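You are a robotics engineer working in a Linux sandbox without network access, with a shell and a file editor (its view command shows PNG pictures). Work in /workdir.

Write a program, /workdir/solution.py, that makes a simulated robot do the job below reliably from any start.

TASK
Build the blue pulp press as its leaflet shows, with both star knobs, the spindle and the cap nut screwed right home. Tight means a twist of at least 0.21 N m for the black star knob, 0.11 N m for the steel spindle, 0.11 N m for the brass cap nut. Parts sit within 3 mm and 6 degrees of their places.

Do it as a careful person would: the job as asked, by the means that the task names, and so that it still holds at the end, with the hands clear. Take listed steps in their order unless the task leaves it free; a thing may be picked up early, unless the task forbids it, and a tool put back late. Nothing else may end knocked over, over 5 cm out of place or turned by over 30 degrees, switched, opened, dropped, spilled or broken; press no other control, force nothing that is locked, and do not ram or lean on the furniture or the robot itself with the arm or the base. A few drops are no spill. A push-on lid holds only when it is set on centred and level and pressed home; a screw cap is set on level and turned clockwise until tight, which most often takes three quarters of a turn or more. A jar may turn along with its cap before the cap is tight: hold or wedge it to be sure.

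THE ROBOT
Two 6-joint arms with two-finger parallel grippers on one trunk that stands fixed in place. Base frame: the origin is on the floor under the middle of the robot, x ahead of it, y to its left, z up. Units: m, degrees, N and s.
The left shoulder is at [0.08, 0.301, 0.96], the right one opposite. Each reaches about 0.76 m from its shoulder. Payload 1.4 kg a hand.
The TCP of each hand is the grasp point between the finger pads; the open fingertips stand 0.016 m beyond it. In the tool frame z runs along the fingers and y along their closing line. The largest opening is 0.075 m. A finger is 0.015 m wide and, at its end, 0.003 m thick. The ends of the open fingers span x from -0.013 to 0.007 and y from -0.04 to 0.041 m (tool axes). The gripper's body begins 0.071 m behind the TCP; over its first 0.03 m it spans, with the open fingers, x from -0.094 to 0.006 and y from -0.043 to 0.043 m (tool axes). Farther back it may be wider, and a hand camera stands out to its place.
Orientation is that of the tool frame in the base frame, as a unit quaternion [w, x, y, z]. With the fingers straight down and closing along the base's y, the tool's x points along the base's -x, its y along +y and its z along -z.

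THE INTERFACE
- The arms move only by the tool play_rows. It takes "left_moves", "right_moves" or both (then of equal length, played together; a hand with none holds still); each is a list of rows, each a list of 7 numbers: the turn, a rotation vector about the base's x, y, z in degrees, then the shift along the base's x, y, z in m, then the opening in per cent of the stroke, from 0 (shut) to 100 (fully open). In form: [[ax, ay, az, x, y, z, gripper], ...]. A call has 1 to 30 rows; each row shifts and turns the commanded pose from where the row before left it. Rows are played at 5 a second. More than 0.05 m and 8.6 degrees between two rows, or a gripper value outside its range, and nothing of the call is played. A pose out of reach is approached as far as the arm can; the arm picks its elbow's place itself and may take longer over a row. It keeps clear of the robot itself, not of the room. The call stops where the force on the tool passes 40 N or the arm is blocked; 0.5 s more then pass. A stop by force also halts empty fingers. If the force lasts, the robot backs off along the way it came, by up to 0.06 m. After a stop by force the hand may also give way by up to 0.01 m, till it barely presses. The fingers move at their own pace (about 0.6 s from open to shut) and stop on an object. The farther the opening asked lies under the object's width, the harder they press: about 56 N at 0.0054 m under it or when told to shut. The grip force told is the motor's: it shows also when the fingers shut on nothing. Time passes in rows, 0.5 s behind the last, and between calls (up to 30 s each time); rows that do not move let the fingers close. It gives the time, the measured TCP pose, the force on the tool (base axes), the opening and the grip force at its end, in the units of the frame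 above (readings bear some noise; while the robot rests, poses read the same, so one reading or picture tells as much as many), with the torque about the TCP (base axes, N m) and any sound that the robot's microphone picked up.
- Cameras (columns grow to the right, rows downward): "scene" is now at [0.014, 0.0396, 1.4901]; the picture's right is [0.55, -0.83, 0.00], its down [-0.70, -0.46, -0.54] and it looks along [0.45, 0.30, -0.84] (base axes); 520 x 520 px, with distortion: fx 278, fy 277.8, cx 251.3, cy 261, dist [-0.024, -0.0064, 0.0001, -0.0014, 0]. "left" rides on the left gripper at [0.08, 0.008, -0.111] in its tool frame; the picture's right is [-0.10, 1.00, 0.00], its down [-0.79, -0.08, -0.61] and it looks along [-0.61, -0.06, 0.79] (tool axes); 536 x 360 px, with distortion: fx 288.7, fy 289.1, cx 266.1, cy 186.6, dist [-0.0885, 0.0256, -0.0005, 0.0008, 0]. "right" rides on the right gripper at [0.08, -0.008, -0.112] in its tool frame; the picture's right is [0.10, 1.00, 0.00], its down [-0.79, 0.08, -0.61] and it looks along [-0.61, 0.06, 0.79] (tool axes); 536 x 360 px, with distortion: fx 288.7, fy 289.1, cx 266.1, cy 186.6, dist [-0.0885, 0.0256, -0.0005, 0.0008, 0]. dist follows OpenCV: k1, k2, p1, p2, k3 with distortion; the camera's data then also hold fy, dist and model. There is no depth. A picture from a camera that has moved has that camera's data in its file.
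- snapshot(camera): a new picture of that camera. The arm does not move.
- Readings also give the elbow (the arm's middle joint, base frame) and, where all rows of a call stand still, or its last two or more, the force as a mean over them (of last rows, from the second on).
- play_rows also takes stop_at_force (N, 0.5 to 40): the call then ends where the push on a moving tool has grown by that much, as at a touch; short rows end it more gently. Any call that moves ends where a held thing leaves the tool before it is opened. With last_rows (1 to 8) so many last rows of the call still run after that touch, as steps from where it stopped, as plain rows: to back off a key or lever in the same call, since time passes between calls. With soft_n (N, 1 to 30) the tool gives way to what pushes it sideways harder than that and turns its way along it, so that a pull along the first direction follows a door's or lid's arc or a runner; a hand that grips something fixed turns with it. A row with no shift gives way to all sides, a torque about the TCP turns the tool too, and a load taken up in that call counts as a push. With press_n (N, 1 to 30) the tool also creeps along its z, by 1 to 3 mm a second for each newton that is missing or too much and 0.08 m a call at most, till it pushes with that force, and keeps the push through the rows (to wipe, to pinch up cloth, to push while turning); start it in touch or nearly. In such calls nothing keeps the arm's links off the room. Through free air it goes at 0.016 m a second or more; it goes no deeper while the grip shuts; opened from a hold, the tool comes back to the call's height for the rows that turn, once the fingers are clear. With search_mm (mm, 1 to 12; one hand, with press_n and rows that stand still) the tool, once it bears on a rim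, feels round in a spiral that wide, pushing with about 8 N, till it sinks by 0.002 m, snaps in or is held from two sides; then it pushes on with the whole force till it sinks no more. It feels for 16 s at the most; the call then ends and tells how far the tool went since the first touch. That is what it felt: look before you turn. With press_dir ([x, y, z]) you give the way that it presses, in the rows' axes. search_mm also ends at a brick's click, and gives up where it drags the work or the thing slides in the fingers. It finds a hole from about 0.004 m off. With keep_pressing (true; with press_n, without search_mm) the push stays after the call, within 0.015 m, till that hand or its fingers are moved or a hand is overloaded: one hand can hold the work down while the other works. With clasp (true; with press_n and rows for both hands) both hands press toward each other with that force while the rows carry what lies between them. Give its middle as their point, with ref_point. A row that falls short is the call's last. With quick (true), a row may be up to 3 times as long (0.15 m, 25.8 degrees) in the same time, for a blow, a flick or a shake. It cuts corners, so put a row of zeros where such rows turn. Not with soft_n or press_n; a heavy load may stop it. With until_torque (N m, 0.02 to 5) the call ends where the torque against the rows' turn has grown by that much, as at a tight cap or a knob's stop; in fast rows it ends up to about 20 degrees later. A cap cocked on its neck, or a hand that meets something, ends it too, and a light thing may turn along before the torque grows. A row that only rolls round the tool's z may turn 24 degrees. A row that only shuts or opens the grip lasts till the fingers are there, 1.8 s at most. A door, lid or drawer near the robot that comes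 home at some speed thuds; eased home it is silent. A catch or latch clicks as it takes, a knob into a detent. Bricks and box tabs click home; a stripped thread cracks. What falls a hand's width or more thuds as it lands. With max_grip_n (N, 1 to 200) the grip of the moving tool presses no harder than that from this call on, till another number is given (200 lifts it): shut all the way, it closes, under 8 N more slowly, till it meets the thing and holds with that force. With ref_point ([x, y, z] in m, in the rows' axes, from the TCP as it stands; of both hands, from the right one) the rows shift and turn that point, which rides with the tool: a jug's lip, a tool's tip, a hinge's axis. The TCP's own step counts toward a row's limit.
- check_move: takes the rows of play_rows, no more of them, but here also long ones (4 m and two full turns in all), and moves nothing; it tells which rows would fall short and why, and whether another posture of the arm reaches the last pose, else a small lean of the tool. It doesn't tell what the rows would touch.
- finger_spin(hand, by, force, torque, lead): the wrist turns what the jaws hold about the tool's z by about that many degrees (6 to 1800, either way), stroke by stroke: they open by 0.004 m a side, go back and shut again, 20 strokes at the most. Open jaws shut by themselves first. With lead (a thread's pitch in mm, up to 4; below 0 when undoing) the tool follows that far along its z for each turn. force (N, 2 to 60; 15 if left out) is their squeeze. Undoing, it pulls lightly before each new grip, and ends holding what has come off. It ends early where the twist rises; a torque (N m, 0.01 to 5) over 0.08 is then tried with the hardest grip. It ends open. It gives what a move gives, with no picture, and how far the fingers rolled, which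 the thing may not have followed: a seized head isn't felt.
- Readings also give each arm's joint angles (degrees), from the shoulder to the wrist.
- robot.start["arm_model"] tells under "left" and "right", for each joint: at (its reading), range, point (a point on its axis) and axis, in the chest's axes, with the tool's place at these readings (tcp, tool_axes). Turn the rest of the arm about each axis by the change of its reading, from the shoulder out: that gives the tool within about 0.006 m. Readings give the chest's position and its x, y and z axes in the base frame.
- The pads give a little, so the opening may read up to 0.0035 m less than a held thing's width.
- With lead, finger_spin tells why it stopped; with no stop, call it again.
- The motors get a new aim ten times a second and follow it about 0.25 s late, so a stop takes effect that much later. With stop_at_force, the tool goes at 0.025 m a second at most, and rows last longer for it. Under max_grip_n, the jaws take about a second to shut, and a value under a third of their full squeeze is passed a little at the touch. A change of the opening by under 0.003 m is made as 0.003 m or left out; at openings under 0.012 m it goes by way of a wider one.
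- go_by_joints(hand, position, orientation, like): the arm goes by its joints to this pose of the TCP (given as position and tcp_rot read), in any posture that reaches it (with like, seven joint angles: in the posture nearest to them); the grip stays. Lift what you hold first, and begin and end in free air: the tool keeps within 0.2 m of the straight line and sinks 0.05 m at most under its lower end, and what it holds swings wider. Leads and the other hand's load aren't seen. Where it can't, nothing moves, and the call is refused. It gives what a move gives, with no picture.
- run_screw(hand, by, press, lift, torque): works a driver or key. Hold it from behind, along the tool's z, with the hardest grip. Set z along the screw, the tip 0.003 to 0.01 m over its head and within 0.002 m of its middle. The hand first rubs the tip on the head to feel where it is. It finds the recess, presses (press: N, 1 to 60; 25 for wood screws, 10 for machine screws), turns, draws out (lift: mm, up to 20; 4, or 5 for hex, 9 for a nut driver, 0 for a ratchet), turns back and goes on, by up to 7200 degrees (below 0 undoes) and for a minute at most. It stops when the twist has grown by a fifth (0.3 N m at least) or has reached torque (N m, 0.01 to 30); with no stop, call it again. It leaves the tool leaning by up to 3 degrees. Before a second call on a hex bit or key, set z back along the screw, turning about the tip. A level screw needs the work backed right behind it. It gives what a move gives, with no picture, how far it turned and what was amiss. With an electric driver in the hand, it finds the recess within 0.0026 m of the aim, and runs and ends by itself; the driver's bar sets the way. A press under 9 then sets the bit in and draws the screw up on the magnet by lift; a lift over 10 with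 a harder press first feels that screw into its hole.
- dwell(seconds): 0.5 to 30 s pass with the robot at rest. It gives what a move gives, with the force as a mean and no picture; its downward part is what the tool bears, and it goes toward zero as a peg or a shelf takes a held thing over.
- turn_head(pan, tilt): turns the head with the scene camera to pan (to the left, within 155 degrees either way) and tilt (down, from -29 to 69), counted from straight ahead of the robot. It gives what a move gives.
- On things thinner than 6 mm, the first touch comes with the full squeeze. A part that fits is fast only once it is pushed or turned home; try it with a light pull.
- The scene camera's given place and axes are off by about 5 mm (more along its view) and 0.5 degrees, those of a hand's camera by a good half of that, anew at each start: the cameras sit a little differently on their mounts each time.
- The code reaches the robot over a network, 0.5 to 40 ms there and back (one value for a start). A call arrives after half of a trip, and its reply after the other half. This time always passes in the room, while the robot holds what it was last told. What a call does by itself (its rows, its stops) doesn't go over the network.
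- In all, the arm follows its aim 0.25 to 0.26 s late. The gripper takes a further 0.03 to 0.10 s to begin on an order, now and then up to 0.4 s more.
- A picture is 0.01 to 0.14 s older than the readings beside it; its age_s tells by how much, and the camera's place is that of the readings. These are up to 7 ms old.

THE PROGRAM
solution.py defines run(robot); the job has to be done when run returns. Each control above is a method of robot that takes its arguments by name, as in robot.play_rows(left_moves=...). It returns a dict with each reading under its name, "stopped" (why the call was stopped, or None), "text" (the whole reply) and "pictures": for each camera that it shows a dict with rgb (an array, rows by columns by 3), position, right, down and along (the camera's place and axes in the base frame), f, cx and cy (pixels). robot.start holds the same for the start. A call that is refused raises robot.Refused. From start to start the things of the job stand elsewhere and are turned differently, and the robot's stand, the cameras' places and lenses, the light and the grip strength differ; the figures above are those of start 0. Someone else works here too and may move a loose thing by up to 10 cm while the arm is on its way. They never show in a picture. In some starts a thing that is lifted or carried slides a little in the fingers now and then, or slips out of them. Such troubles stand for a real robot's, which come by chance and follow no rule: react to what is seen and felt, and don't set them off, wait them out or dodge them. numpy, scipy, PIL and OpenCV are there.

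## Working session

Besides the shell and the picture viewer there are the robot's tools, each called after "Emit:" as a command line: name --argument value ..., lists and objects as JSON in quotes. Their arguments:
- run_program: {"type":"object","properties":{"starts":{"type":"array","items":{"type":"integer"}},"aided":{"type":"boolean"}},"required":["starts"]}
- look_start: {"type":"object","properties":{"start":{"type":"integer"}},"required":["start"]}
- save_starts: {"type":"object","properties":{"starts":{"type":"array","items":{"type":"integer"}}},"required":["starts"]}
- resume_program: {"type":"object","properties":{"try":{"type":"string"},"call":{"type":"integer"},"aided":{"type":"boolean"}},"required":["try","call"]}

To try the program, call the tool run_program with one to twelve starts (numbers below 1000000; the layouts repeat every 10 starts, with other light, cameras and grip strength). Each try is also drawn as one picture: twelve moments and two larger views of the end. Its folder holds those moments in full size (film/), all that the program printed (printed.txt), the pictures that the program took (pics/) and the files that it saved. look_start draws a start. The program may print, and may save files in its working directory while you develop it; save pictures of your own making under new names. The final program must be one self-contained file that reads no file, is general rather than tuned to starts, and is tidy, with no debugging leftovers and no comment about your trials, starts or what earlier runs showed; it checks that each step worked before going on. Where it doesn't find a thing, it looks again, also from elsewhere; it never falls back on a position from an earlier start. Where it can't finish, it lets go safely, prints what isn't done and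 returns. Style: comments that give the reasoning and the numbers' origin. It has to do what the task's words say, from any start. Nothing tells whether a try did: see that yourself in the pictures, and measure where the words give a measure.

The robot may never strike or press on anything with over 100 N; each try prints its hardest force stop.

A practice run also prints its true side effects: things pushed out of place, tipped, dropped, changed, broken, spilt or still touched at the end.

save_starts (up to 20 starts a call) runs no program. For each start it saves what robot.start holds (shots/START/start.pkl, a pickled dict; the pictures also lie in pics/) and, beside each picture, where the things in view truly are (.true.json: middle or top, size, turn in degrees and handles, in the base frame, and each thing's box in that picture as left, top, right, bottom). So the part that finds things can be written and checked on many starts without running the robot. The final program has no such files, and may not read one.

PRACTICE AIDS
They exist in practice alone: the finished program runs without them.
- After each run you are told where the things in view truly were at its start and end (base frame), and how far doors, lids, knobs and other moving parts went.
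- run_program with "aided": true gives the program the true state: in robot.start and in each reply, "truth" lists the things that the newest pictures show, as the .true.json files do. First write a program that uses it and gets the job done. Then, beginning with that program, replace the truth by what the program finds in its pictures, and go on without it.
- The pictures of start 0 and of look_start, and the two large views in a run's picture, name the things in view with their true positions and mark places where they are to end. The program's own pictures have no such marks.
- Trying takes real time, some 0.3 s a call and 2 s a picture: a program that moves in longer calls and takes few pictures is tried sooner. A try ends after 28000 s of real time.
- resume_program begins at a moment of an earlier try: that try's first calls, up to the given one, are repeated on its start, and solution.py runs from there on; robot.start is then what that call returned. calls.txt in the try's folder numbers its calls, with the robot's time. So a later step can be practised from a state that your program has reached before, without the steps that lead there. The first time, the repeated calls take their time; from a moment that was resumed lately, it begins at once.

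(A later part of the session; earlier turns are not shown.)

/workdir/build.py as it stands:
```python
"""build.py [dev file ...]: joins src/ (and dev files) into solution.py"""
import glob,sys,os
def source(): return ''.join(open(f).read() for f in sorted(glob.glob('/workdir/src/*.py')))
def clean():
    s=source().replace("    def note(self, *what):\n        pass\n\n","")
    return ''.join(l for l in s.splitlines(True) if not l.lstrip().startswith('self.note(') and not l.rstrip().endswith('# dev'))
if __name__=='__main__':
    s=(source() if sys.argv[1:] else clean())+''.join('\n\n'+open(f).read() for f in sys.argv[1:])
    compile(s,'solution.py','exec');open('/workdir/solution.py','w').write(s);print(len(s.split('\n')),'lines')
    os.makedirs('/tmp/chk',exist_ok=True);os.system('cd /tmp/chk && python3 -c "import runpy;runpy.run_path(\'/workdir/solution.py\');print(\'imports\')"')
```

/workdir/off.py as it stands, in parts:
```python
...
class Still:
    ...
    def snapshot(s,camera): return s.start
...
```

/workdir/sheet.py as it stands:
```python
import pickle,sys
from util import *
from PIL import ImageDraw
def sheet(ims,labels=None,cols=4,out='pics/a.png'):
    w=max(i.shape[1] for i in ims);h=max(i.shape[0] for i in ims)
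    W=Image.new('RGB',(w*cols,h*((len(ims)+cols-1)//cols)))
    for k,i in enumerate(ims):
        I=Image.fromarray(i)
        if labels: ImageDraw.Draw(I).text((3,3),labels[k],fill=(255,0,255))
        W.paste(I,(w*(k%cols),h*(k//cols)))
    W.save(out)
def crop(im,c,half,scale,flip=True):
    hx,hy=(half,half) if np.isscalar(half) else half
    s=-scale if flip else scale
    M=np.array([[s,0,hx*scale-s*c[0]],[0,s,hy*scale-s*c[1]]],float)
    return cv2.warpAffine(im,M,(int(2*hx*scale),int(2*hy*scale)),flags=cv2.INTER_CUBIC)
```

View /tmp/a.png

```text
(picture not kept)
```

```bash
cd /workdir && cat src/75_planning.py
```

```text
# -------------------------------------------------------------------- choosing the grasps
# The press stands too far off for fingers that point straight down. So the hand is tilted
# about its closing line: the pads stay upright, and a part stays as level as it was taken.

PINCH = np.array([0, 0, 8 * MM])    # where the pads hold a part, in the tool's frame
TIP = shift(z=0.016)                # the fingers' ends
FOOT = np.array([0, 0, 10 * MM])    # where a pillar meets a part that it is to draw along
SHAFT = 9.8 * MM                    # of the spindle, between its collar and its tip
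SPINS = np.arange(0.0, 360, 7.5)


class Grasp(NamedTuple):
    unspun: np.ndarray      # the tool's pose in the part's frame
    width: float
    worth: float = 1        # less for those that are only a makeshift

    def tool(self, spin):
        return turn("z", spin) @ self.unspun

    def gape(self, spare):
        return min(self.width + (spare / 2 if self.width == SHAFT else spare), WIDEST)


@functools.cache
def grasps(name):
    """All ways to hold a part, and a table over them and the spins about the part's axis
    of how good they are: 0 where the hand would meet the part short of its pads."""
    part, pinch = PARTS[name], shift(*-PINCH)
    tilted = turn("y", -np.arange(-180, 180, 5)) @ DOWN
    found = [Grasp(at(z=part.pinch) @ T @ pinch, part.width * MM) for T in tilted]
    if name in TUMBLES and name != "yoke":
        # Once it has fallen over, the table may leave room for the very fingertips only.
        found += [Grasp(at(z=part.pinch - 5) @ T @ at(z=-12), part.width * MM, 0.4) for T in tilted]
    if name == "spindle":
        # Where it lies across the reach, the fingertips take its collar by the two faces.
        found += [Grasp(at(16, z=44) @ turn("y", -90) @ turn("z", roll) @ pinch, 15.5 * MM, 0.9)
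                  for roll in (90, -90)]
        # Its shaft may be within reach where the collar is not.
        found += [Grasp(at(z=66.5) @ turn("y", -tilt) @ DOWN @ at(z=-11), SHAFT, 0.5)
                  for tilt in range(-70, -15, 5)]
    good = np.zeros((len(found), len(SPINS)))
    for row, grasp in zip(good, found):
        balls = np.r_[finger_balls(grasp.width + 4 * MM), body_balls(1)[3]]
        P = carried(grasp.tool(SPINS), balls[:, :3]).reshape(-1, 3)
        clear = SHAPES[name].distance(P).reshape(len(SPINS), -1) > balls[:, 3]
        row[:] = grasp.worth * clear.all(1)
    return found, good


class Carry(NamedTuple):
    """One pick and place: the spins are about the part's axis, at its start and its goal."""
    thing: Thing
    arm: Arm
    grasp: Grasp
    spin: float
    spin_there: float
    origin: np.ndarray      # where the part is taken from
    stop: np.ndarray        # a resting place on the way, or None for the part's seat


class Pull(NamedTuple):
    """A stroke that draws a part nearer, with the shut fingertips or with a pillar's foot."""
    arm: Arm
    hoe: Carry              # the pillar's, or None
    start: np.ndarray       # poses of the hook, counted from the part's origin
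    end: np.ndarray


class Planner(Survey):

    setbacks = 0        # with each one the choice gets more random, so as not to repeat it

    def ease(self, arm, tools, opening, rise, thing):
        """How comfortably an arm reaches tool poses, and those up to `rise` above them: 0 where
        it can't, and 1 with supple joints and 8 mm round the hand."""
        Q = arm.joints(np.array([tools, raised(tools, rise / 2), raised(tools, rise),
                                 shift(z=rise) @ tools]))
        ease = supple(arm, Q).min(0).clip(0, 1)
        for q in Q:
            if ease.any():
                room = self.clearance(arm, q[ease > 0], finger_balls(opening), [thing], alone=True)
                ease[ease > 0] = np.minimum(ease[ease > 0], np.clip((room - MM) / (7 * MM), 0, 1))
        return ease

    def holds(self, thing, T, rise=0.05, spare=0.018):
        """The ease of a part's grasps at the pose T: a table over arms, grasps and spins."""
        found, good = grasps(thing.name)
        tools = T @ np.array([grasp.tool(SPINS) for grasp in found])
        # A tilt of 25 degrees reaches well. Pads that lean by over 30 degrees can't get round
        # a lying part, but for a shaft that has room under it.
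        good = good * (1 - (155 - lean(tools)) ** 2 / 8000) * (lean(tools) > 105)
        good *= np.abs(tools[..., 2, 1]) < [[0.8 * (lean(T) > 45) if g.width == SHAFT else 0.5]
                                            for g in found]
        table = np.zeros((len(self.arms),) + good.shape)
        for ease, arm in zip(table, self.arms):
            for gape in {grasp.gape(spare) for grasp in found}:
                chosen = (good > 0) & np.array([[grasp.gape(spare) == gape] for grasp in found])
                ease[chosen] = good[chosen] * self.ease(arm, tools[chosen], gape, rise, thing)
        chance = min(0.25 * self.setbacks, 0.8)
        return table * self.dice.uniform(1 - chance, 1, table.shape[:2] + (1,))

    def holds_at(self, thing, seat, rise, spare):
        """The same for work on the press. Tilted backwards, a hand has its camera looking
        straight down, where it can't tell heights nor parts from their shadows."""
        backwards = np.array([[grasp.unspun[2, 0]] for grasp in grasps(thing.name)[0]])
        return self.holds(thing, seat.T, rise, spare) * np.clip(1 - 2 * backwards, 0.05, 1)

    def resting_places(self, thing):
        """Poses in which a part could be put down for a new grasp: among the places where
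        the parts first lay, the free one that is handiest for each arm, and for both."""
        P = self.bench
        room = np.min([apart(t, P + 5 * MM * UP) for t in self.things if t is not thing], 0)
        room -= thing.shape.radius
        away = np.array([norm((P - shoulder(arm.side))[:, :2]) for arm in self.arms])
        rests, places = [LYING if thing.name == "spindle" else np.eye(4)], []
        if lean(thing.T) > 30 and thing.name in TUMBLES:
            rests.append(resting(thing.name, TUMBLES[thing.name][0]))
        rests = [turn("z", yaw) @ rest for rest in rests
                 for yaw in range(0, 360, 30 if lean(rest) or PARTS[thing.name].turns else 360)]
        for distance in (*away, away.max(0)):
            merit = np.minimum(room, 0.07) - 0.5 * np.abs(distance - 0.35) - 9 * (room < 0.012)
            if merit.max() > -1:
                places += list(shift(*P[merit.argmax()]) @ rests)
        return places

    def plan(self, thing, seat, begun=None, early=False):
        """The next carry towards a part's seat, or None if no hand gets at the part. It ends
        on the table if it's too `early` for the part, or if it was `begun` and went wrong."""
        part, found = PARTS[thing.name], grasps(thing.name)[0]
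        period = len(SPINS) // part.turns if part.turns else 1
        if thing.name == "pillar" and lean(thing.T) > 45 and not begun:    # its ends are alike
            thing.T = max(thing.T, thing.T @ at(z=80) @ turn("y", 180),
                          key=lambda T: self.holds(thing, T).max())

        def kept(table):
            # A part keeps its grasp through a carry, but for the spins that look alike.
            return neighbourly(table).reshape(-1, len(SPINS) // period, period)

        def link(a, b):
            return np.sqrt(a.max(1) * b.max(1))

        start = kept(self.holds(thing, thing.T, *headroom(thing, thing.parent)))
        goal, stop = kept(self.holds_at(thing, seat, *headroom(thing, True))), None
        direct = -1 if begun or early else link(start, goal).max()
        if begun:
            held = np.zeros((len(self.arms), len(found), len(SPINS)))
            row = [grasp is begun.grasp for grasp in found]
            held[self.arms.index(begun.arm), row, SPINS == begun.spin] = 1
            start = kept(held)
        if direct < 0.45 and start.any():
            places = self.resting_places(thing) + ([begun.origin] if begun else [])
            tables = [kept(self.holds(thing, T)) for T in places]
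            onward = [link(a, goal).max() for a in tables]
            onward = [max(onward[i], *[0.6 * min(link(a, b).max(), more)
                                       for b, more in zip(tables, onward)])
                      for i, a in enumerate(tables)]
            # A part that is in the hand has to be put down, even where nothing comes of it.
            merit = [0.6 * np.sqrt(link(start, a).max() * (more + 0.01 * bool(begun)))
                     for a, more in zip(tables, onward)]
            self.note("staging", direct, max(merit, default=0), max(onward, default=0))
            if max(merit, default=0) > direct:
                goal, stop = tables[np.argmax(merit)], places[np.argmax(merit)]
        merit = link(start, goal)
        if not merit.any() or (stop is None and direct < 0):
            return None
        row, column = np.unravel_index(merit.argmax(), merit.shape)
        spins = [SPINS[table[row, :, column].argmax() * period + column] for table in (start, goal)]
        self.note("plan", thing.name, merit.max(), row // len(found), row % len(found) * 5 - 180, *spins, stop is None)
        return Carry(thing, self.arms[row // len(found)], found[row % len(found)], *spins,
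                     begun.origin if begun else thing.T, stop)

    def plan_rake(self, thing):
        """The best pull for a part that lies too far off to be pinched, or None. Where the
        fingertips only just get behind it, a pillar in the fingers adds 50 mm to them."""
        arm = min(self.arms, key=lambda a: norm(shoulder(a.side) - thing.T[:3, 3]))
        hoes, best = [], (-np.inf, None)
        for pillar in self.named("pillar"):
            ease = neighbourly(self.holds(pillar, pillar.T)[self.arms.index(arm)])
            row, column = np.unravel_index(ease.argmax(), ease.shape)
            if ease.any() and pillar is not thing and not pillar.parent:
                grasp, spin = grasps("pillar")[0][row], SPINS[column]
                hoes.append((ease.max(), Carry(pillar, arm, grasp, spin, spin, pillar.T, pillar.T)))
        hoes = [None] + [hoe for _, hoe in sorted(hoes, key=lambda option: option[0])[-1:]]
        for (worth, *draw), hoe, side in itertools.product(self.draws(thing, arm), hoes, (-1, 1)):
            worth -= 0.1 * bool(hoe)
            if worth + 0.7 > best[0]:
                margin, pull = self.pull(thing, arm, hoe, side, *draw)
                if margin > 0 and worth + min(margin, 0.7) > best[0]:
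                    best = worth + min(margin, 0.7), pull
        return best[1]

    def draws(self, thing, arm):
        """Ways in which a part could be drawn over the table, the worthiest first. Each is as
        long as it takes to make the part easy to pinch, if nothing is in the way so far."""
        heading, found = bearing(thing.T[:3, 3] - shoulder(arm.side)), []
        skin = carried(thing.T, thing.shape.skin)
        others, back = [t for t in self.things if t is not thing], self.base.T[:3, 1]
        free = lambda way: all(apart(t, skin + way).min() > 0 for t in others)
        if thing.name == "yoke" and lean(thing.T) > 45 and free(-0.03 * thing.T[:3, 2]):
            # No pinch rights it from its side, but a push above its bore tips it on its feet.
            found.append((1, -0.04 * thing.T[:3, 2] * [1, 1, 0], 26))
        for aside in range(-60, 61, 20):
            ways = -np.outer(np.arange(0.02, 0.091, 0.01), turn("z", heading + aside)[:3, 0])
            on_table = (spot_under(thing, 0) + ways) @ back > (self.bench @ back).min()
            ways = ways[np.cumprod(on_table & [free(way) for way in ways]) > 0][2:]
            if len(ways):
                # The part falls 25 mm short: the hook starts in the air, and the soft arm trails.
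                ends = shift(*(ways - 0.025 * unit(ways)).T) @ thing.T
                eased = [self.holds(thing, T).max() for T in ends]
                worth = 2 * np.minimum(eased, 0.4) - 3 * norm(ways) - abs(aside) / 300
                found.append((worth.max(), ways[worth.argmax()]))
        return sorted(found, key=lambda option: -option[0])

    def pull(self, thing, arm, hoe, side, draw, level=0):
        """The best pull along `draw`, `level` mm over the table, and the worst of its margins:
        0 where it just works, and 1 with ease. The hand is rolled to one `side`, so that its
        body stays off the table."""
        centre, spared = spot_under(thing, self.table), [hoe.thing] if hoe else []
        outward = bearing(centre - shoulder(arm.side))
        near = [t for t in self.things
                if t not in spared and apart(t, centre + 5 * MM * UP) < thing.shape.radius + 0.09]
        hook, girth, (tips, shanks) = TIP, 0, np.split(finger_balls(0), [30])
        if hoe:
            held = inverse(hoe.grasp.tool(hoe.spin))
            hook, girth = shift(*carried(held, FOOT)), hoe.grasp.width / 2
            tips = np.concatenate([Tube.ring(girth - 2 * MM, z * MM)[0][::2]
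                                   for z in (2, 7, 13, 20, 28)])
            tips = np.c_[carried(held, tips), np.full(len(tips), 2 * MM)]
            shanks = finger_balls(2 * girth)
        P, r = tips[:, :3], tips[:, 3]

        def stages(X, more=0):
            """Tool poses over the start, and at the start, middle and end. The hook is aimed
            `up` mm over the level; if that is under the table, the table stops it."""
            yaw, tilt, roll, along, across, up = X.T
            T = shift(*centre) @ turn("z", bearing(-draw)) @ at(along, across)
            facing = turn("z", outward + yaw) @ turn("y", -tilt) @ DOWN @ turn("z", roll)
            T[:, :3, :3] = facing[:, :3, :3]
            # The hand ends steeper than it began, so that the wrist stays where it is.
            twist = np.r_[-220 * np.cross(UP, draw), draw]
            T = np.array([nudged(T, share * twist) for share in (0, 0, 0.5, 1)]) @ inverse(hook)
            lowest = (carried(T, P)[..., 2] - r).min(-1)
            T[..., 2, 3] += self.table + np.maximum(level + up + more, 0) * MM - lowest
            T[0, :, 2, 3] += top(thing) - self.table + 0.012
            return T

        def merit(X):
            T = stages(X)
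            Q, B = arm.joints(T), carried(T[1], P)
            spare = np.min([apart(t, B + rise * MM * UP) - r
                            for t in near for rise in (5, 11)], (0, 2))
            B = carried(stages(X, 3)[1], P)     # the hand may be this much too high
            # A hook that slopes over a rim meets it later, and draws it along all the same.
            bite = np.max([r - apart(thing, B + ahead * MM * unit(draw))
                           for ahead in (8, 13, 18)], 0)
            touch = (B[np.arange(len(B)), bite.argmax(1)] - centre) / MM
            room = np.min([self.clearance(arm, q, shanks, spared + [thing], True) for q in Q], 0)
            # The push goes through the part's middle, and low: higher up, things topple.
            margins = np.minimum([
                1.3 * supple(arm, Q).min(0), (room / MM - 7) / 8, (spare / MM - 1) / 5,
                (bite.max(1) / MM - 2) / 3, 1.5 - np.abs(np.cross(touch, unit(draw))[:, 2]) / 4,
                (level + 19 - touch[:, 2]) / 5], 1)
            return margins.min(0) + 0.1 * margins.mean(0) - 0.1

        # Random pulls first; then the best are varied, by less and less.
        reach, wide = (thing.shape.radius + girth) / MM + 8, girth / MM + 10
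        low, high = np.array([[-50, 25, 57 * side - 58, -reach, -wide, -3],
                              [50, 80, 57 * side + 58, reach, wide, 9]])
        X = self.dice.uniform(low, high, (12000, 6))
        T = stages(X)[:2]
        ends = carried(T[1], hook[:3, 3])
        X = X[(arm.leeway(arm.joints(T)).min(0) > 0) & (apart(thing, ends) > girth + 2 * MM)
              & (apart(thing, ends + 13 * MM * unit(draw)) < girth + 2 * MM)][:600]
        if len(X) == 0:
            return 0, None
        for scatter in np.geomspace(0.07, 0.01, 14):
            best = X[np.argsort(-merit(X))[:25]]
            varied = self.dice.normal(self.dice.choice(best, 200), scatter * (high - low))
            X = np.r_[best, varied.clip(low, high)]
        path = shift(*-thing.T[:3, 3]) @ at(z=2 * min(level + X[0, 5], 0)) @ stages(X[:1])[1::2, 0]
        self.note("rake", bool(hoe), merit(X[:1])[0], (draw * 1e3).round().tolist(), X[0].round().tolist())
        return merit(X[:1])[0], Pull(arm, hoe, *(path @ hook))

    def plan_strokes(self, thing, seat):
        """The arm, the grasp and the run of spins that turn a part best. A long stroke saves
        regrips, but its ends must not be awkward."""
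        table = self.holds_at(thing, seat, PARTS[thing.name].thread * MM + 0.03, 0.012)
        worst, best = table, (0,)
        for n in range(1, 19):
            worst = np.minimum(worst, np.roll(table, n, -1))
            merit = np.minimum(worst, 0.7) * n / (n + 4) + 0.05 * worst
            if merit.max() > best[0]:
                best = (merit.max(), n, *np.unravel_index(merit.argmax(), merit.shape))
        if not best[0]:
            raise Mishap(f"no hand can turn the {thing.name}")
        _, n, side, row, first = best
        self.note("strokes", thing.name, best[0], side, row * 5 - 180, SPINS[first], n * 7.5)
        return self.arms[side], grasps(thing.name)[0][row], SPINS[first] - SPINS[:n + 1]


def supple(arm, Q):
    """0 where a joint is at the end of its use, and 1 with 15 degrees to each limit. The elbow
    gets more: near full stretch it opens by a degree for each mm that the goal is off."""
    return np.minimum((arm.leeway(Q) - 2) / 13, (Q[..., 2] - arm.offset[2] - CROOK - 12) / 24)


def headroom(thing, guided):
    """How far a part must be lifted to come free, and how much wider than it the fingers open."""
    return (PARTS[thing.name].entry * MM + 0.03, 0.008) if guided else (0.05, 0.018)


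def raised(tool, rise):
    """A tool pose moved up along the plane of its pads."""
    up = UP - tool[..., 2:3, 1] * tool[..., :3, 1]
    return pose(tool[..., :3, :3], tool[..., :3, 3] + rise * up / up[..., 2:])


def apart(thing, P):
    """The distances of points from a thing."""
    return thing.shape.distance(carried(inverse(thing.T), P.reshape(-1, 3))).reshape(P.shape[:-1])


def top(thing):
    return carried(thing.T, thing.shape.skin)[:, 2].max()


def neighbourly(ease):
    """Prefers the middle of a range of good spins."""
    return np.where(ease > 0, 0.6 * ease + 0.4 * np.mean(
        [np.roll(ease, k, -1) for k in range(-4, 5)], 0), 0)
```

```bash
cd /workdir && cat src/40_vision.py
```

```text
# --------------------------------------------------------------------------- pictures

class View:
    """A picture, the frame of its camera, and the hands and arms that stood in its way."""

    def __init__(self, picture, camera, hands, balls):
        self.rgb, self.camera, self.hands, self.balls = picture["rgb"], camera, hands, balls
        self.focal = np.array([picture["f"], picture["fy"]])
        self.middle = np.array([picture["cx"], picture["cy"]])
        self.lens = picture["dist"]
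        self.size = np.array(self.rgb.shape[1::-1])
        self.slope = slopes(self.rgb)

    @property
    def eye(self):
        return self.camera.T[:3, 3]

    def project(self, P):
        """Pixels of points; those behind the camera or far aside land outside the picture."""
        C = carried(inverse(self.camera.T), P)
        xy = C[..., :2] / np.maximum(C[..., 2:], 1e-6)
        x, y, rr = xy[..., 0], xy[..., 1], np.square(xy).sum(-1)
        k1, k2, p1, p2, k3 = self.lens
        bent = (xy * (1 + rr * (k1 + rr * (k2 + rr * k3)))[..., None]
                + np.stack([2 * p1 * x * y + p2 * (rr + 2 * x * x),
                            2 * p2 * x * y + p1 * (rr + 2 * y * y)], -1))
        return np.where((rr < 2.2)[..., None], bent * self.focal + self.middle, -99.0)

    def inside(self, uv):
        return ((uv > 3) & (uv < self.size - 4)).all(-1)

    def shows(self, P, things):
        """Which of the points are in the picture with nothing in front of them."""
        shown = self.inside(self.project(P))
        shown[shown] = in_sight(P[shown], self.eye, self.hands + list(things), self.balls)
        return shown

    def edges(self, thing, things):
        """A thing's visible edge points, their pixels, the normals there, and how much each
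        counts: samples that lie within 3 px of each other tell nothing new."""
        T = thing.T
        P, tangent = thing.shape.edges(carried(inverse(T), self.eye))
        P, tangent = carried(T, P), tangent @ T[:3, :3].T
        shown = self.shows(P, things)
        P, tangent = P[shown], tangent[shown]
        uv = self.project(P)
        along = (self.project(P + 0.1 * EDGE_STEP * tangent) - uv) * 10
        return P, uv, unit(along)[:, ::-1] * [-1, 1], np.minimum(norm(along) / 3, 1)

    def contrast(self, uv, normal):
        """The colour's slope across and along the expected edges."""
        gx, gy = (sampled(g, uv) for g in self.slope)
        nx, ny = normal[..., :1], normal[..., 1:]
        return norm(gx * nx + gy * ny), norm(gx * ny - gy * nx)

    def match(self, uv, normal, reach):
        """Offset to the best edge within `reach` px along each normal, and its clearness."""
        offsets = np.arange(-reach, reach + 0.01, 0.5)
        a, b = self.contrast(uv[:, None] + offsets[:, None] * normal[:, None], normal[:, None])
        peak = np.zeros(a.shape, bool)
        peak[:, 1:-1] = (a[:, 1:-1] > a[:, :-2]) & (a[:, 1:-1] >= a[:, 2:])
        merit = (peak & (a > 1.5 * b)) * np.minimum(a, CLEAR_EDGE)
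        merit = merit * np.exp(-2 * (offsets / reach) ** 2)
        i, j = np.arange(len(uv)), merit.argmax(1).clip(1, len(offsets) - 2)
        before, top, after = a[i, j - 1], a[i, j], a[i, j + 1]
        summit = 0.25 * (before - after) / np.minimum(before - 2 * top + after, -1e-9)
        found = merit[i, j] > 0
        return (np.where(found, offsets[j] + summit, 0),
                found * np.clip((top - FAINT_EDGE) / (CLEAR_EDGE - FAINT_EDGE), 0, 1))


# Slopes as a share of the local brightness for each px: the cameras' grain stays under the
# first figure, and the outline of a white part on the white table reaches about half the second.
FAINT_EDGE, CLEAR_EDGE = 0.02, 0.09


def slopes(rgb):
    smooth = cv2.GaussianBlur(rgb.astype(np.float32), (0, 0), 0.7)
    level = cv2.GaussianBlur(smooth.mean(2), (0, 0), 3)[..., None] + 30
    return [cv2.Scharr(smooth, -1, *d) / (32 * level) for d in ((1, 0), (0, 1))]


def sampled(image, uv):
    """An image's values at a table of pixels."""
    return cv2.remap(image, uv.astype(np.float32), None, cv2.INTER_LINEAR)


def in_sight(P, eye, things, balls):
    clear = (passing(P, eye, balls[:, :3]) > balls[:, 3]).all(1)
    for thing in things:
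        clear[clear] = ~thing.hides(P[clear], eye)
    return clear


def spread(turns=(0, 0, 0), shifts=(0, 0, 0)):
    """How far a frame may be off: one column of twist for each unit of its prior."""
    return np.diag(np.r_[np.broadcast_to(turns, 3), np.broadcast_to(shifts, 3) * MM])


def fit(views, subjects, things, freedom, reaches=(8, 8, 5, 5, 3, 3, 2, 2)):
    """Moves the frames in `freedom` till the subjects' edges lie on those of the pictures.

    `things` may hide them. Returns the share of each subject's edges that was found, the
    length of edge in view (in samples), and each frame's remaining covariance.
    """
    ends = np.cumsum([A.shape[1] for A in freedom.values()])
    blocks = {frame: slice(end - A.shape[1], end)
              for (frame, A), end in zip(freedom.items(), ends)}
    state = np.zeros(ends[-1])
    for reach in reaches:
        rows, offsets, weights = [np.zeros((0, len(state)))], [[]], [[]]
        found, in_view = dict.fromkeys(subjects, 0), dict.fromkeys(subjects, 1e-9)
        for view, thing in itertools.product(views, subjects):
            P, uv, normal, share = view.edges(thing, things)
            if len(P) == 0:
                continue
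            offset, clear = view.match(uv, normal, reach)
            found[thing] += share @ ((np.abs(offset) < 1) * np.minimum(4 * clear, 1))
            in_view[thing] += share.sum()
            pull = np.stack([((view.project(P + 1e-5 * e) - uv) * normal).sum(1) / 1e-5
                             for e in np.eye(3)], 1)
            J = np.zeros((len(P), len(state)))
            for sign, chain in ((1, thing.chain()), (-1, view.camera.chain())):
                for frame in (f for f in chain if f in freedom):
                    lever = np.radians(np.cross(P - frame.T[:3, 3], pull))
                    J[:, blocks[frame]] += sign * np.c_[lever, pull] @ freedom[frame]
            rows.append(J), offsets.append(offset), weights.append(share * clear)
        J, offset, weight = map(np.concatenate, (rows, offsets, weights))
        step = np.zeros(len(state))
        for _ in range(4):
            w = weight / (1 + ((offset - J @ step) / (reach / 4)) ** 2)
            information = J.T @ (J * w[:, None]) + np.eye(len(state))
            step = np.linalg.solve(information, J.T @ (w * offset) - state)
        state += step
        changes = {f: inverse(f.T) @ nudged(f.T, A @ step[blocks[f]]) for f, A in freedom.items()}
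        for frame, change in changes.items():
            frame.local = squared(frame.local @ change)
    doubt = np.linalg.inv(information)
    return ({t: found[t] / in_view[t] for t in subjects}, in_view,
            {f: A @ doubt[blocks[f], blocks[f]] @ A.T for f, A in freedom.items()})


def hunt(views, subjects, things, frame, twists):
    """Gives `frame` the one of many small twists that lays most edges on the pictures'. The
    largest has to gain 8 clear samples, so that grain alone moves nothing."""
    motions = nudged(frame.T, twists) @ inverse(frame.T)
    size = norm(twists / np.diag(spread(1, 1))) ** 2
    merit = -4 * CLEAR_EDGE * size / size.max()
    for view in views:
        riding = frame in view.camera.chain()
        for thing in subjects:
            P, _, normal, share = view.edges(thing, things)
            every = max(1, len(P) // 120)
            if len(P):
                uv = view.project(carried(inverse(motions) if riding else motions, P[::every]))
                a, b = view.contrast(uv, normal[None, ::every])
                merit += every * np.clip(a - b, 0, CLEAR_EDGE / 2) @ share[::every]
    frame.T = nudged(frame.T, twists[merit.argmax()])


def twist_grid(*directions):
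    """All sums of multiples: each direction is (twist, how many times either way)."""
    counts = grid(*[np.arange(-n, n + 1) for _, n in directions])
    return sum(np.outer(c, twist) for c, (twist, _) in zip(counts, directions))


def turning(axis, degrees, about=np.zeros(3)):
    """A small turn as a twist; `about` is its centre, from the frame's origin."""
    return degrees * np.r_[axis, np.radians(np.cross(about, axis))]


def sliding(axis, mm):
    return np.r_[0, 0, 0, np.asarray(axis) * mm * MM]
```

```bash
cd /workdir && awk '$2>760 && $2<1080 {printf "%s:%s:%s ", $1,$2,substr($4,1,1)}' runs/036_start182/calls.txt; echo; echo; for d in runs/03[02]_start*/ runs/029_start*/; do [ -f $d/dev.txt ] && awk -v d=$d '/plan disc/{on=1} on&&/depth|set disc|mishap|hold /{print d, $0} /checkpoint disc/{on=0}' $d/dev.txt; done | cut -c6-170 | grep -v " hold " | head -120
```

```text
351:760.3:p 352:761.5:p 353:762.6:p 354:763.3:p 355:766.1:p 356:766.8:p 357:767.8:p 358:770.3:p 359:771.1:p 360:771.1:s 361:771.1:s 362:772.6:g 363:776.3:p 364:777.4:p 365:778.1:g 366:779.6:p 367:783.1:p 368:786.9:p 369:786.9:s 370:789.5:p 371:789.5:s 372:790.5:p 373:792.8:p 374:793.9:p 375:795.1:p 376:796.2:p 377:797.0:p 378:799.0:p 379:801.6:p 380:801.6:s 381:807.3:p 382:810.2:p 383:812.4:p 384:812.4:s 385:813.8:g 386:817.2:p 387:820.0:p 388:820.7:p 389:820.8:s 390:820.8:s 391:824.1:p 392:825.2:p 393:826.4:p 394:827.5:p 395:828.6:p 396:829.8:p 397:830.9:p 398:832.1:p 399:832.8:p 400:833.6:p 401:833.6:s 402:833.7:s 403:837.7:p 404:839.8:p 405:840.6:p 406:842.7:p 407:843.6:p 408:844.5:p 409:847.1:p 410:847.8:p 411:847.9:s 412:847.9:s 413:851.2:g 414:853.0:p 415:857.6:p 416:858.4:g 417:860.0:p 418:862.9:p 419:863.0:s 420:865.2:p 421:865.3:s 422:866.1:p 423:868.3:p 424:869.4:p 425:870.6:p 426:871.7:p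 427:872.5:p 428:874.2:p 429:876.8:p 430:876.8:s 431:879.7:p 432:882.6:p 433:884.8:p 434:884.8:s 435:886.1:g 436:890.6:p 437:891.8:p 438:892.5:p 439:892.6:s 440:892.6:s 441:895.7:p 442:896.9:p 443:897.6:p 444:898.4:p 445:898.4:s 446:898.4:s 447:902.4:p 448:903.5:p 449:904.6:p 450:905.8:p 451:906.9:p 452:907.7:p 453:910.8:p 454:911.6:p 455:912.5:p 456:915.3:p 457:916.0:p 458:916.1:s 459:916.1:s 460:919.7:p 461:920.4:g 462:924.5:p 463:925.5:g 464:928.2:p 465:930.6:p 466:931.5:p 467:931.6:s 468:932.9:g 469:934.4:p 470:939.2:p 471:941.3:p 472:941.4:s 473:942.6:g 474:947.0:p 475:947.0:s 476:948.3:g 477:950.0:p 478:952.4:p 479:954.5:p 480:954.6:s 481:956.5:g 482:958.0:p 483:964.4:p 484:964.4:s 485:966.5:g 486:970.6:p 487:971.5:g 488:975.9:p 489:975.9:s 490:977.0:g 491:979.8:p 492:979.8:s 493:980.8:g 494:985.2:p 495:986.1:g 496:990.2:p 497:990.3:s 498:991.4:g 499:994.1:p 500:994.2:s 501:995.5:g 502:997.1:p 503:1001.8:p 504:1003.8:p 505:1006.0:p 506:1006.0:s 507:1007.4:g 508:1009.3:p 509:1011.5:p 510:1014.6:p 511:1017.2:p 512:1017.2:s 513:1020.5:g 514:1024.8:p 515:1025.7:g 516:1029.3:p 517:1029.3:s 518:1030.4:g 519:1034.2:p 520:1034.2:s 521:1035.1:g 522:1039.4:p 523:1040.3:g 524:1044.0:p 525:1044.1:s 526:1045.2:g 527:1049.3:p 528:1049.4:s 529:1050.5:g 530:1053.7:p 531:1053.7:s 532:1055.0:g 533:1056.5:p 534:1059.1:p 535:1059.1:s 536:1065.6:p 537:1066.3:g 538:1067.9:p 539:1068.9:g 540:1071.8:p 541:1074.6:p 542:1074.6:s 543:1075.8:g 544:1079.3:p 545:1079.3:s 

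032_start160/ [252] depth 0.0063 [  -1.7   -0.8 -109.3    1.9    0.9   -2.7]
032_start160/ [262] set disc [-0.8  -0.21 -0.04] 0.85 112.23 0.92
032_start161/ [210] depth 0.0065 [ 0.7 -0.7 49.1  1.6  1.5 -2.5]
032_start161/ [220] set disc [-0.25  0.31 -0.28] 0.77 -51.71 0.93
032_start162/ [391] depth 0.0039 [ 0.2  0.2 81.2  0.5  0.3 -5.1]
032_start162/ [402] set disc [-0.59 -0.49  0.15] 0.63 -81.47 0.84
032_start163/ [207] depth 0.0063 [  1.   -0.8 113.6   1.2   0.2  -2.7]
032_start163/ [218] set disc [-0.27 -0.62 -0.24] 0.61 -112.25 0.86
032_start164/ [228] depth 0.0054 [ 0.8 -0.2 66.2  1.9  1.  -3.6]
032_start164/ [240] set disc [-0.15 -0.8  -0.09] 0.52 -67.94 0.87
032_start165/ [195] depth 0.0096 [ -0.1  -0.9 -20.4   1.5   0.7   0.6]
032_start165/ [205] set disc [-0.1  -0.48 -0.23] 0.76 20.82 0.89
032_start166/ [216] depth 0.0050 [ -1.1  -0.6 -68.    2.   -0.6  -4. ]
032_start166/ [226] set disc [-0.29  0.08 -0.09] 0.77 68.00 0.92
032_start167/ [207] depth 0.0030 [-0.6 -1.3  0.6  1.8 -1.4 -6. ]
032_start167/ [208] depth 0.0085 [-0.2 -0.1  0.3  0.2 -1.4 -0.5]
032_start167/ [217] set disc [0.68 0.14 0.05] 0.68 0.46 0.88
032_start168/ [250] depth 0.0033 [ 0.4  0.3 28.   0.9  0.9 -5.7]
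032_start168/ [251] depth 0.0083 [ 0.2 -0.3 29.8  1.6 -0.1 -0.7]
032_start168/ [260] set disc [-0.03  0.57  0.03] 0.97 -29.85 0.87
032_start169/ [280] depth 0.0068 [ 0.4 -1.3 32.2  2.   0.1 -2.2]
032_start169/ [292] set disc [-0.59 -0.38 -0.02] 0.56 -31.53 0.89
029_start140/ [190] depth 0.0045 [  -0.5   -0.2 -111.2    1.3    0.1   -4.5]
029_start140/ [198] set disc [ 0.08 -0.73 -0.06] 0.70 112.75 0.89
029_start141/ [213] depth 0.0058 [ 0.7 -0.7 29.1  1.5  0.9 -3.2]
029_start141/ [224] set disc [-0.23 -0.08 -0.07] 0.67 -29.38 0.85
029_start142/ [313] depth 0.0072 [ 0.2 -0.2 75.   1.6  0.7 -1.8]
029_start142/ [324] set disc [-0.05 -0.41 -0.35] 0.49 -75.03 0.85
029_start143/ [193] depth 0.0077 [  1.7  -0.5 104.    2.    0.7  -1.3]
029_start143/ [202] set disc [-0.71 -0.39 -0.19] 0.97 -104.62 0.89
029_start144/ [210] depth 0.0075 [ 0.8 -0.5 52.7  1.3  1.6 -1.5]
029_start144/ [219] set disc [-0.89 -0.43 -0.01] 0.45 -53.52 0.82
029_start145/ [223] depth 0.0091 [ 0.5  0.6 22.9  0.   0.1  0.1]
029_start145/ [230] set disc [-0.45 -0.64 -0.25] 0.95 -22.71 0.89
029_start146/ [197] depth 0.0076 [ -0.3  -1.  -61.4   2.5  -1.3  -1.4]
029_start146/ [208] set disc [-0.15  0.36 -0.33] 0.48 61.35 0.89
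029_start147/ [185] depth 0.0039 [-0.1 -0.6 30.9  0.8 -0.5 -5.1]
029_start147/ [193] set disc [ 0.62 -0.13 -0.08] 0.53 -30.95 0.86
029_start148/ [255] depth 0.0044 [ 0.2 -0.7 -0.3  0.9  0.7 -4.6]
029_start148/ [263] set disc [-0.15 -0.81 -0.27] 0.69 0.24 0.88
029_start149/ [275] depth 0.0065 [ 0.5 -1.  15.4  1.8  0.5 -2.5]
029_start149/ [284] set disc [-0.92 -0.13  0.12] 0.95 -14.18 0.92
```

```bash
cd /workdir && awk '/plan disc/{on=1} on{print} /checkpoint disc/{on=0}' runs/032_start162/dev.txt | cut -c1-260; ls runs/032_start162/my | head -5; cat y1.py; cat dev/t_drop.py | head -60; sed -n 1,60p off.py | tail -30
```

```text
[348] plan disc 0.44 1 25 157.50 75.00 True
[355] eye #38 0.71 1.00
[357] eye #39 0.77 1.00
   trim [[0.3,-1.4,1.1]] rot [-0.1  0.2 -0.3]
   trim [[0.9,1.1,-2.6 -4.4,-3.7,-6.0 -3.6,-2.7,-4.6 -2.0,-1.1,-2.3 0.1,0.8,0.4]] rot [ 0.3 -0.2  0. ]
[365] grip [-0.3  0.2 -0.   0.3 -0.5  0.5] 0.0570
[367] hold #40 0.87 0.85 0.76 [ 0.2  0.1 -0.1 -1.  -0.2  0.1] inhand [-1.2 -0.2  8.7] 24.70
[371] hold #41 0.85 0.82 0.73 [ 0.  -1.1 -0.   2.1 -0.2 -1.2] inhand [ 1.2 -0.3  7.4] 23.60
[376] sight #42 0.74 0.78 inhand [ 1.2 -0.3  7.3] 23.50
   trim [[-6.2,-2.7,-5.5 -5.1,-1.2,-4.6 -4.3,-0.0,-3.5 0.9,1.3,1.6 -3.6,-1.7,-4.1 -3.1,-1.4,-3.5 -0.6,-0.2,-1.7 -1.2,-0.5,-2.7 -0.8,-0.3,-1.2 -0.4,-0.0,-0.6]] rot [ 0.3 -0.  -1.3]
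[390] sight #43 0.75 0.70 inhand [ 1.3 -0.3  7.4] 23.30
[390] miss [ 0.1  0.3 -1.3 -0.4 -0.2 -0.4]
[391] depth 0.0039 [ 0.2  0.2 81.2  0.5  0.3 -5.1]
   trim [[-0.7,-1.0,0.0 -1.0,-0.9,-0.5 0.2,0.1,0.9]] rot [ 0.1  0.2 -1.2]
[396] seat [ 0.5 -0.  81.3  0.7  0.3 -0.3]
[402] sight #44 0.75 0.84
[402] set disc [-0.59 -0.49  0.15] 0.63 -81.47 0.84
   truth []
== checkpoint disc 402 t 802.3 wall 1032 cpu 213 MB 473
001.pkl
001_0.jpg
001_1.jpg
001_2.jpg
002.pkl
"""y1.py run i j ...: sheet of a try's own pictures (by index among snapshots; negative from the end); or list"""
import sys,glob,cv2,numpy as np,os
d='/workdir/runs/'+sys.argv[1]
F=sorted(glob.glob(d+'/pics/*.png'),key=lambda f:(int(os.path.basename(f).split('_')[0]),f))
if len(sys.argv)==2: print(' '.join(os.path.basename(f)[:-4].replace('_left','L').replace('_right','R').replace('_scene','S') for f in F));sys.exit()
by={int(os.path.basename(f).split('_')[0]):f for f in F}
ims=[]
for a in sys.argv[2:]:
    f=by[int(a)] if int(a)>=0 else F[int(a)]
    im=cv2.resize(cv2.imread(f),(536,360));cv2.putText(im,os.path.basename(f),(5,15),0,.5,(0,0,255),1);ims.append(im)
n=3 if len(ims)>4 else 2
while len(ims)%n: ims.append(0*ims[0])
cv2.imwrite('/tmp/a.png',np.vstack([np.hstack(ims[i:i+n]) for i in range(0,len(ims),n)]))
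DROP={};SEATLOSS={}
def let_fall(s,arm):
    arm.grip(arm.opening+.02);arm.play([],3);arm.rise(.05);arm.grip(0);arm.play([],3)
    raise Halted('forced drop')
_take=Handling.take
def take(s,carry):
    thing=carry.thing;_take(s,carry);todo=DROP.get(START,{})
    if thing.name in todo:
        rot,high=todo.pop(thing.name);arm=carry.arm;c=carried(thing.T,thing.shape.centre);best=None
        P=s.bench;room=np.min([apart(t,P+5*MM*UP) for t in s.things if t is not thing],0)
        P=P[room>min(.06,room.max()-.015)];P=P[s.dice.integers(len(P),size=4000)]
        a=s.dice.uniform(0,1,4000)*s.dice.choice([-1,1],4000)*rot
        T=shift(P[:,0],P[:,1],s.table+high)@turn('z',s.dice.uniform(0,360,4000))@nudged(shift(*-c+arm.hand.T[:3,3])@pose(arm.hand.T[:3,:3],np.zeros(3)),np.zeros(6))
        R=nudged(np.eye(4),np.c_[np.outer(a,arm.hand.T[:3,1]),np.zeros((4000,3))])
        T=shift(P[:,0],P[:,1],s.table+high)@turn('z',s.dice.uniform(0,360,4000))@R@shift(*-c)@arm.hand.T
        Q=arm.joints(T);ok=arm.leeway(Q)>8;Q,a=Q[ok],a[ok];ok=s.clearance(arm,Q,arm.riders())>.02;Q,a=Q[ok],a[ok]
        for k in np.argsort(-abs(a))[:6]:
            if s.travel(arm,Q[k],insist=False):say('FORCED DROP',thing.name,a[k],thing.T[:3,3]);break
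        let_fall(s,arm)
Handling.take=take
_enter=Handling.enter
def enter(s,arm,tool,seat):
    r=_enter(s,arm,tool,seat);todo=SEATLOSS.get(START,[])
    if arm.held.name in todo:
        todo.remove(arm.held.name);say('FORCED LOSS',arm.held.name);arm.grip(arm.opening+.008);arm.play([],3);arm.rise(.06);arm.grip(0);arm.play([],3)
        raise Halted('forced loss')
    return r
Handling.enter=enter
_persevere=Job.persevere
def persevere(s,step,thing,seat,tries):
    try:r=_persevere(s,step,thing,seat,min(tries,8))
    except Mishap as e:r=False;say('   recover failed',e)
    if not r and tries>5:
        say('SKIPPED',thing.name);s.missing=set()
        for a in s.arms:s.let_go(a)
        if thing.name in('dish','yoke','spindle','basket'):return False
    return True
Job.persevere=persevere
        if n not in SHAPES: continue
        c=np.array(t['centre']);Y=turn('z',t.get('yaw',0)+0.)
        if n=='spindle' and t.get('tilt',0)>30: P=shift(*c)@Y@turn('y',-t['tilt'])@at(z=-43)
        else:
            z=t['foot_top_z'][0] if 'foot_top_z' in t else c[2]-SHAPES[n].centre[2]
            P=shift(c[0],c[1],z)@Y@at(y={'base':29.5,'dish':14}.get(n,0))
        out.append(Thing(n,SHAPES[n],P))
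    return out
def shot_truth(n):
    th={}
    for c in ['scene','left','right']:
        for t in json.load(open(f'/workdir/shots/{n}/pics/000_{c}.true.json'))['things']: th[(t['name'],tuple(t['centre']))]=t
    return list(th.values())
def overlay(v,subjects,things,sc=2,gamma=0.75,box=None):
    im=cv2.resize((255*(v.rgb/255.)**gamma).astype(np.uint8),None,fx=sc,fy=sc,interpolation=cv2.INTER_CUBIC)
    for t in subjects:
        P,uv,n,sh=v.edges(t,things)
        if not len(P):continue
        d,w=v.match(uv,n,2)
        for p,ok in zip(uv,(abs(d)<1)&(w>0.1)):
            x,y=((p+.5)*sc-.5).round().astype(int);im[y:y+2,x:x+2]=(0,255,0) if ok else (255,0,0)
    if box is not None:
        c=((v.project(box[0])+.5)*sc).astype(int);h=int(box[1]*sc);im=cv2.getRectSubPix(im,(2*h,2*h),(float(c[0]),float(c[1])))
    return im
import builtins;builtins.SOL=_m.__dict__
def _ss(s,d): s.__dict__.update(d);s.slope=slopes(s.rgb)
View.__setstate__=_ss
class Up(pickle.Unpickler):
    def persistent_load(s,k): return SHAPES[k[1:]] if k[0]=='S' else TRUNK if k=='T' else None
def load(f): return Up(open(f,'rb')).load()
```

```bash
cd /workdir && cat > solution.py <<'E'
def run(robot):
    for c in ("left", "right"):
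        r = robot.snapshot(camera=c)
        print(c, [t for t in r.get("truth", []) if t["name"].split()[-1] in ("disc", "dish")])
    r = robot.dwell(seconds=0.5)
    print(r["text"])
E
```

```text
(no output)
```

Emit:
resume_program --try "036_start182" --call 446 --aided true

```text
start 182: the program ran to its end; ended at 900 s after 3 calls; force stops 0; side effects: pp grid is still touched; picture: runs/037_start182/film.png
truly, at the start (base frame, m): white drip cup middle [0.532, 0.23, 0.756], turned 104.0 degrees; steel juice dish middle [0.408, 0.15, 0.751], turned -176.0 degrees; white drain disc middle [0.369, -0.002, 0.747], turned 88.0 degrees; steel press basket middle [0.513, 0.135, 0.77], turned -82.0 degrees; wooden ram middle [0.627, 0.131, 0.77], turned 153.0 degrees; steel pillar middle [0.533, -0.422, 0.78], turned -94.0 degrees; steel pillar middle [0.614, -0.318, 0.78], turned -168.0 degrees; blue yoke middle [0.395, -0.187, 0.751], turned -83.0 degrees; red hand wheel middle [0.423, -0.383, 0.752], turned 37.0 degrees; black star knob middle [0.476, -0.293, 0.75], turned 96.0 degrees; black star knob middle [0.537, -0.294, 0.75], turned -72.0 degrees; steel spindle middle [0.74, -0.087, 0.754], turned 140.0 degrees; brass cap nut middle [0.61, -0.364, 0.75], turned 51.0 degrees; orange bottle middle [0.432, 0.31, 0.78], turned -103.0 degrees; wooden parts holder middle [0.555, -0.23, 0.763], turned -90.0 degrees; yellow bottle middle [0.504, 0.31, 0.78], turned -89.0 degrees
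truly, at the end (base frame, m): white drip cup middle [0.478, -0.07, 0.769], turned 60.0 degrees; steel juice dish middle [0.546, -0.07, 0.803], turned -89.0 degrees; white drain disc middle [0.562, -0.069, 0.817], turned 27.0 degrees; steel press basket middle [0.513, 0.135, 0.77], turned -82.0 degrees; wooden ram middle [0.627, 0.131, 0.77], turned 153.0 degrees; steel pillar middle [0.534, -0.42, 0.78], turned -95.0 degrees; steel pillar middle [0.614, -0.318, 0.78], turned -168.0 degrees; blue yoke middle [0.395, -0.187, 0.751], turned -83.0 degrees; red hand wheel middle [0.423, -0.383, 0.752], turned 37.0 degrees; black star knob middle [0.476, -0.293, 0.75], turned 96.0 degrees; black star knob middle [0.537, -0.294, 0.75], turned -72.0 degrees; steel spindle middle [0.639, -0.176, 0.754], turned 174.0 degrees; brass cap nut middle [0.61, -0.364, 0.75], turned 51.0 degrees; blue press base middle [0.531, -0.07, 0.828], turned -90.0 degrees; wooden parts holder middle [0.555, -0.23, 0.763], turned -90.0 degrees; yellow bottle middle [0.504, 0.31, 0.78], turned -89.0 degrees
left [{'name': 'steel juice dish', 'centre': [0.546, -0.07, 0.803], 'size': [0.092, 0.12, 0.022], 'yaw': -89.0, 'tilt': 0, 'foot_top_z': [0.792, 0.814]}, {'name': 'white drain disc', 'centre': [0.562, -0.069, 0.817], 'size': [0.058, 0.058, 0.014], 'yaw': 27.0, 'tilt': 1, 'foot_top_z': [0.809, 0.824]}]
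right [{'name': 'steel juice dish', 'centre': [0.546, -0.07, 0.803], 'size': [0.092, 0.12, 0.022], 'yaw': -89.0, 'tilt': 0, 'foot_top_z': [0.792, 0.814]}, {'name': 'white drain disc', 'centre': [0.562, -0.069, 0.817], 'size': [0.058, 0.058, 0.014], 'yaw': 27.0, 'tilt': 1, 'foot_top_z': [0.809, 0.824]}]
t: 899.6
left_position: [0.4786, 0.0364, 0.8998]
left_tcp_rot: [0.391, 0.45, 0.787, -0.161]
left_ft_force: [-0.3, 0.8, -0.1]
left_mean force: [-0.54, 0.66, -0.28]
left_moment: [0.02, 0.02, -0.02]
left_grip_width: 0.075
left_gripper_force: 0.0
left_joint angles: [28.1, 22.5, 0.0, 108.1, 2.0, 71.9, -23.4]
left_elbow: [0.1668, 0.2431, 1.204]
right_position: [0.5603, -0.0739, 0.8304]
right_tcp_rot: [0.199, -0.145, 0.969, 0.027]
right_ft_force: [0.1, 0.0, -1.0]
right_mean force: [-0.72, -0.32, -0.7]
right_moment: [0.02, 0.04, -0.01]
right_grip_width: 0.0562
right_gripper_force: 21.7
right_joint angles: [24.8, 58.3, 0.0, 52.2, 46.5, 93.3, 7.0]
right_elbow: [0.2821, -0.198, 1.0989]
chest position: [-0.0001, 0.0002, 0.9601]
chest axes: [[1.0, 0.0, 0.0], [0.0, 1.0, 0.0], [0.0, 0.0, 1.0]]
head pan, tilt: [-10.0, 57.2]
```

```bash
cd /workdir && cp old/solution_036.py solution.py; d=$(ls -d runs/* | tail -1); echo $d; ls $d $d/pics | tail -20
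```

```text
runs/037_start182
runs/037_start182:
calls.txt
film
film.png
pics
printed.txt
solution.py

runs/037_start182/pics:
494_left.json
494_left.png
495_left.json
495_left.png
496_right.json
496_right.png
```

```bash
cd /workdir && python3 - <<'E'
import cv2,numpy as np
a=[cv2.resize(cv2.imread(f'runs/037_start182/pics/{f}.png'),None,fx=2,fy=2,interpolation=cv2.INTER_CUBIC) for f in('495_left','496_right')]
cv2.imwrite('/tmp/a.png',np.vstack(a))
E
```

```text
(no output)
```

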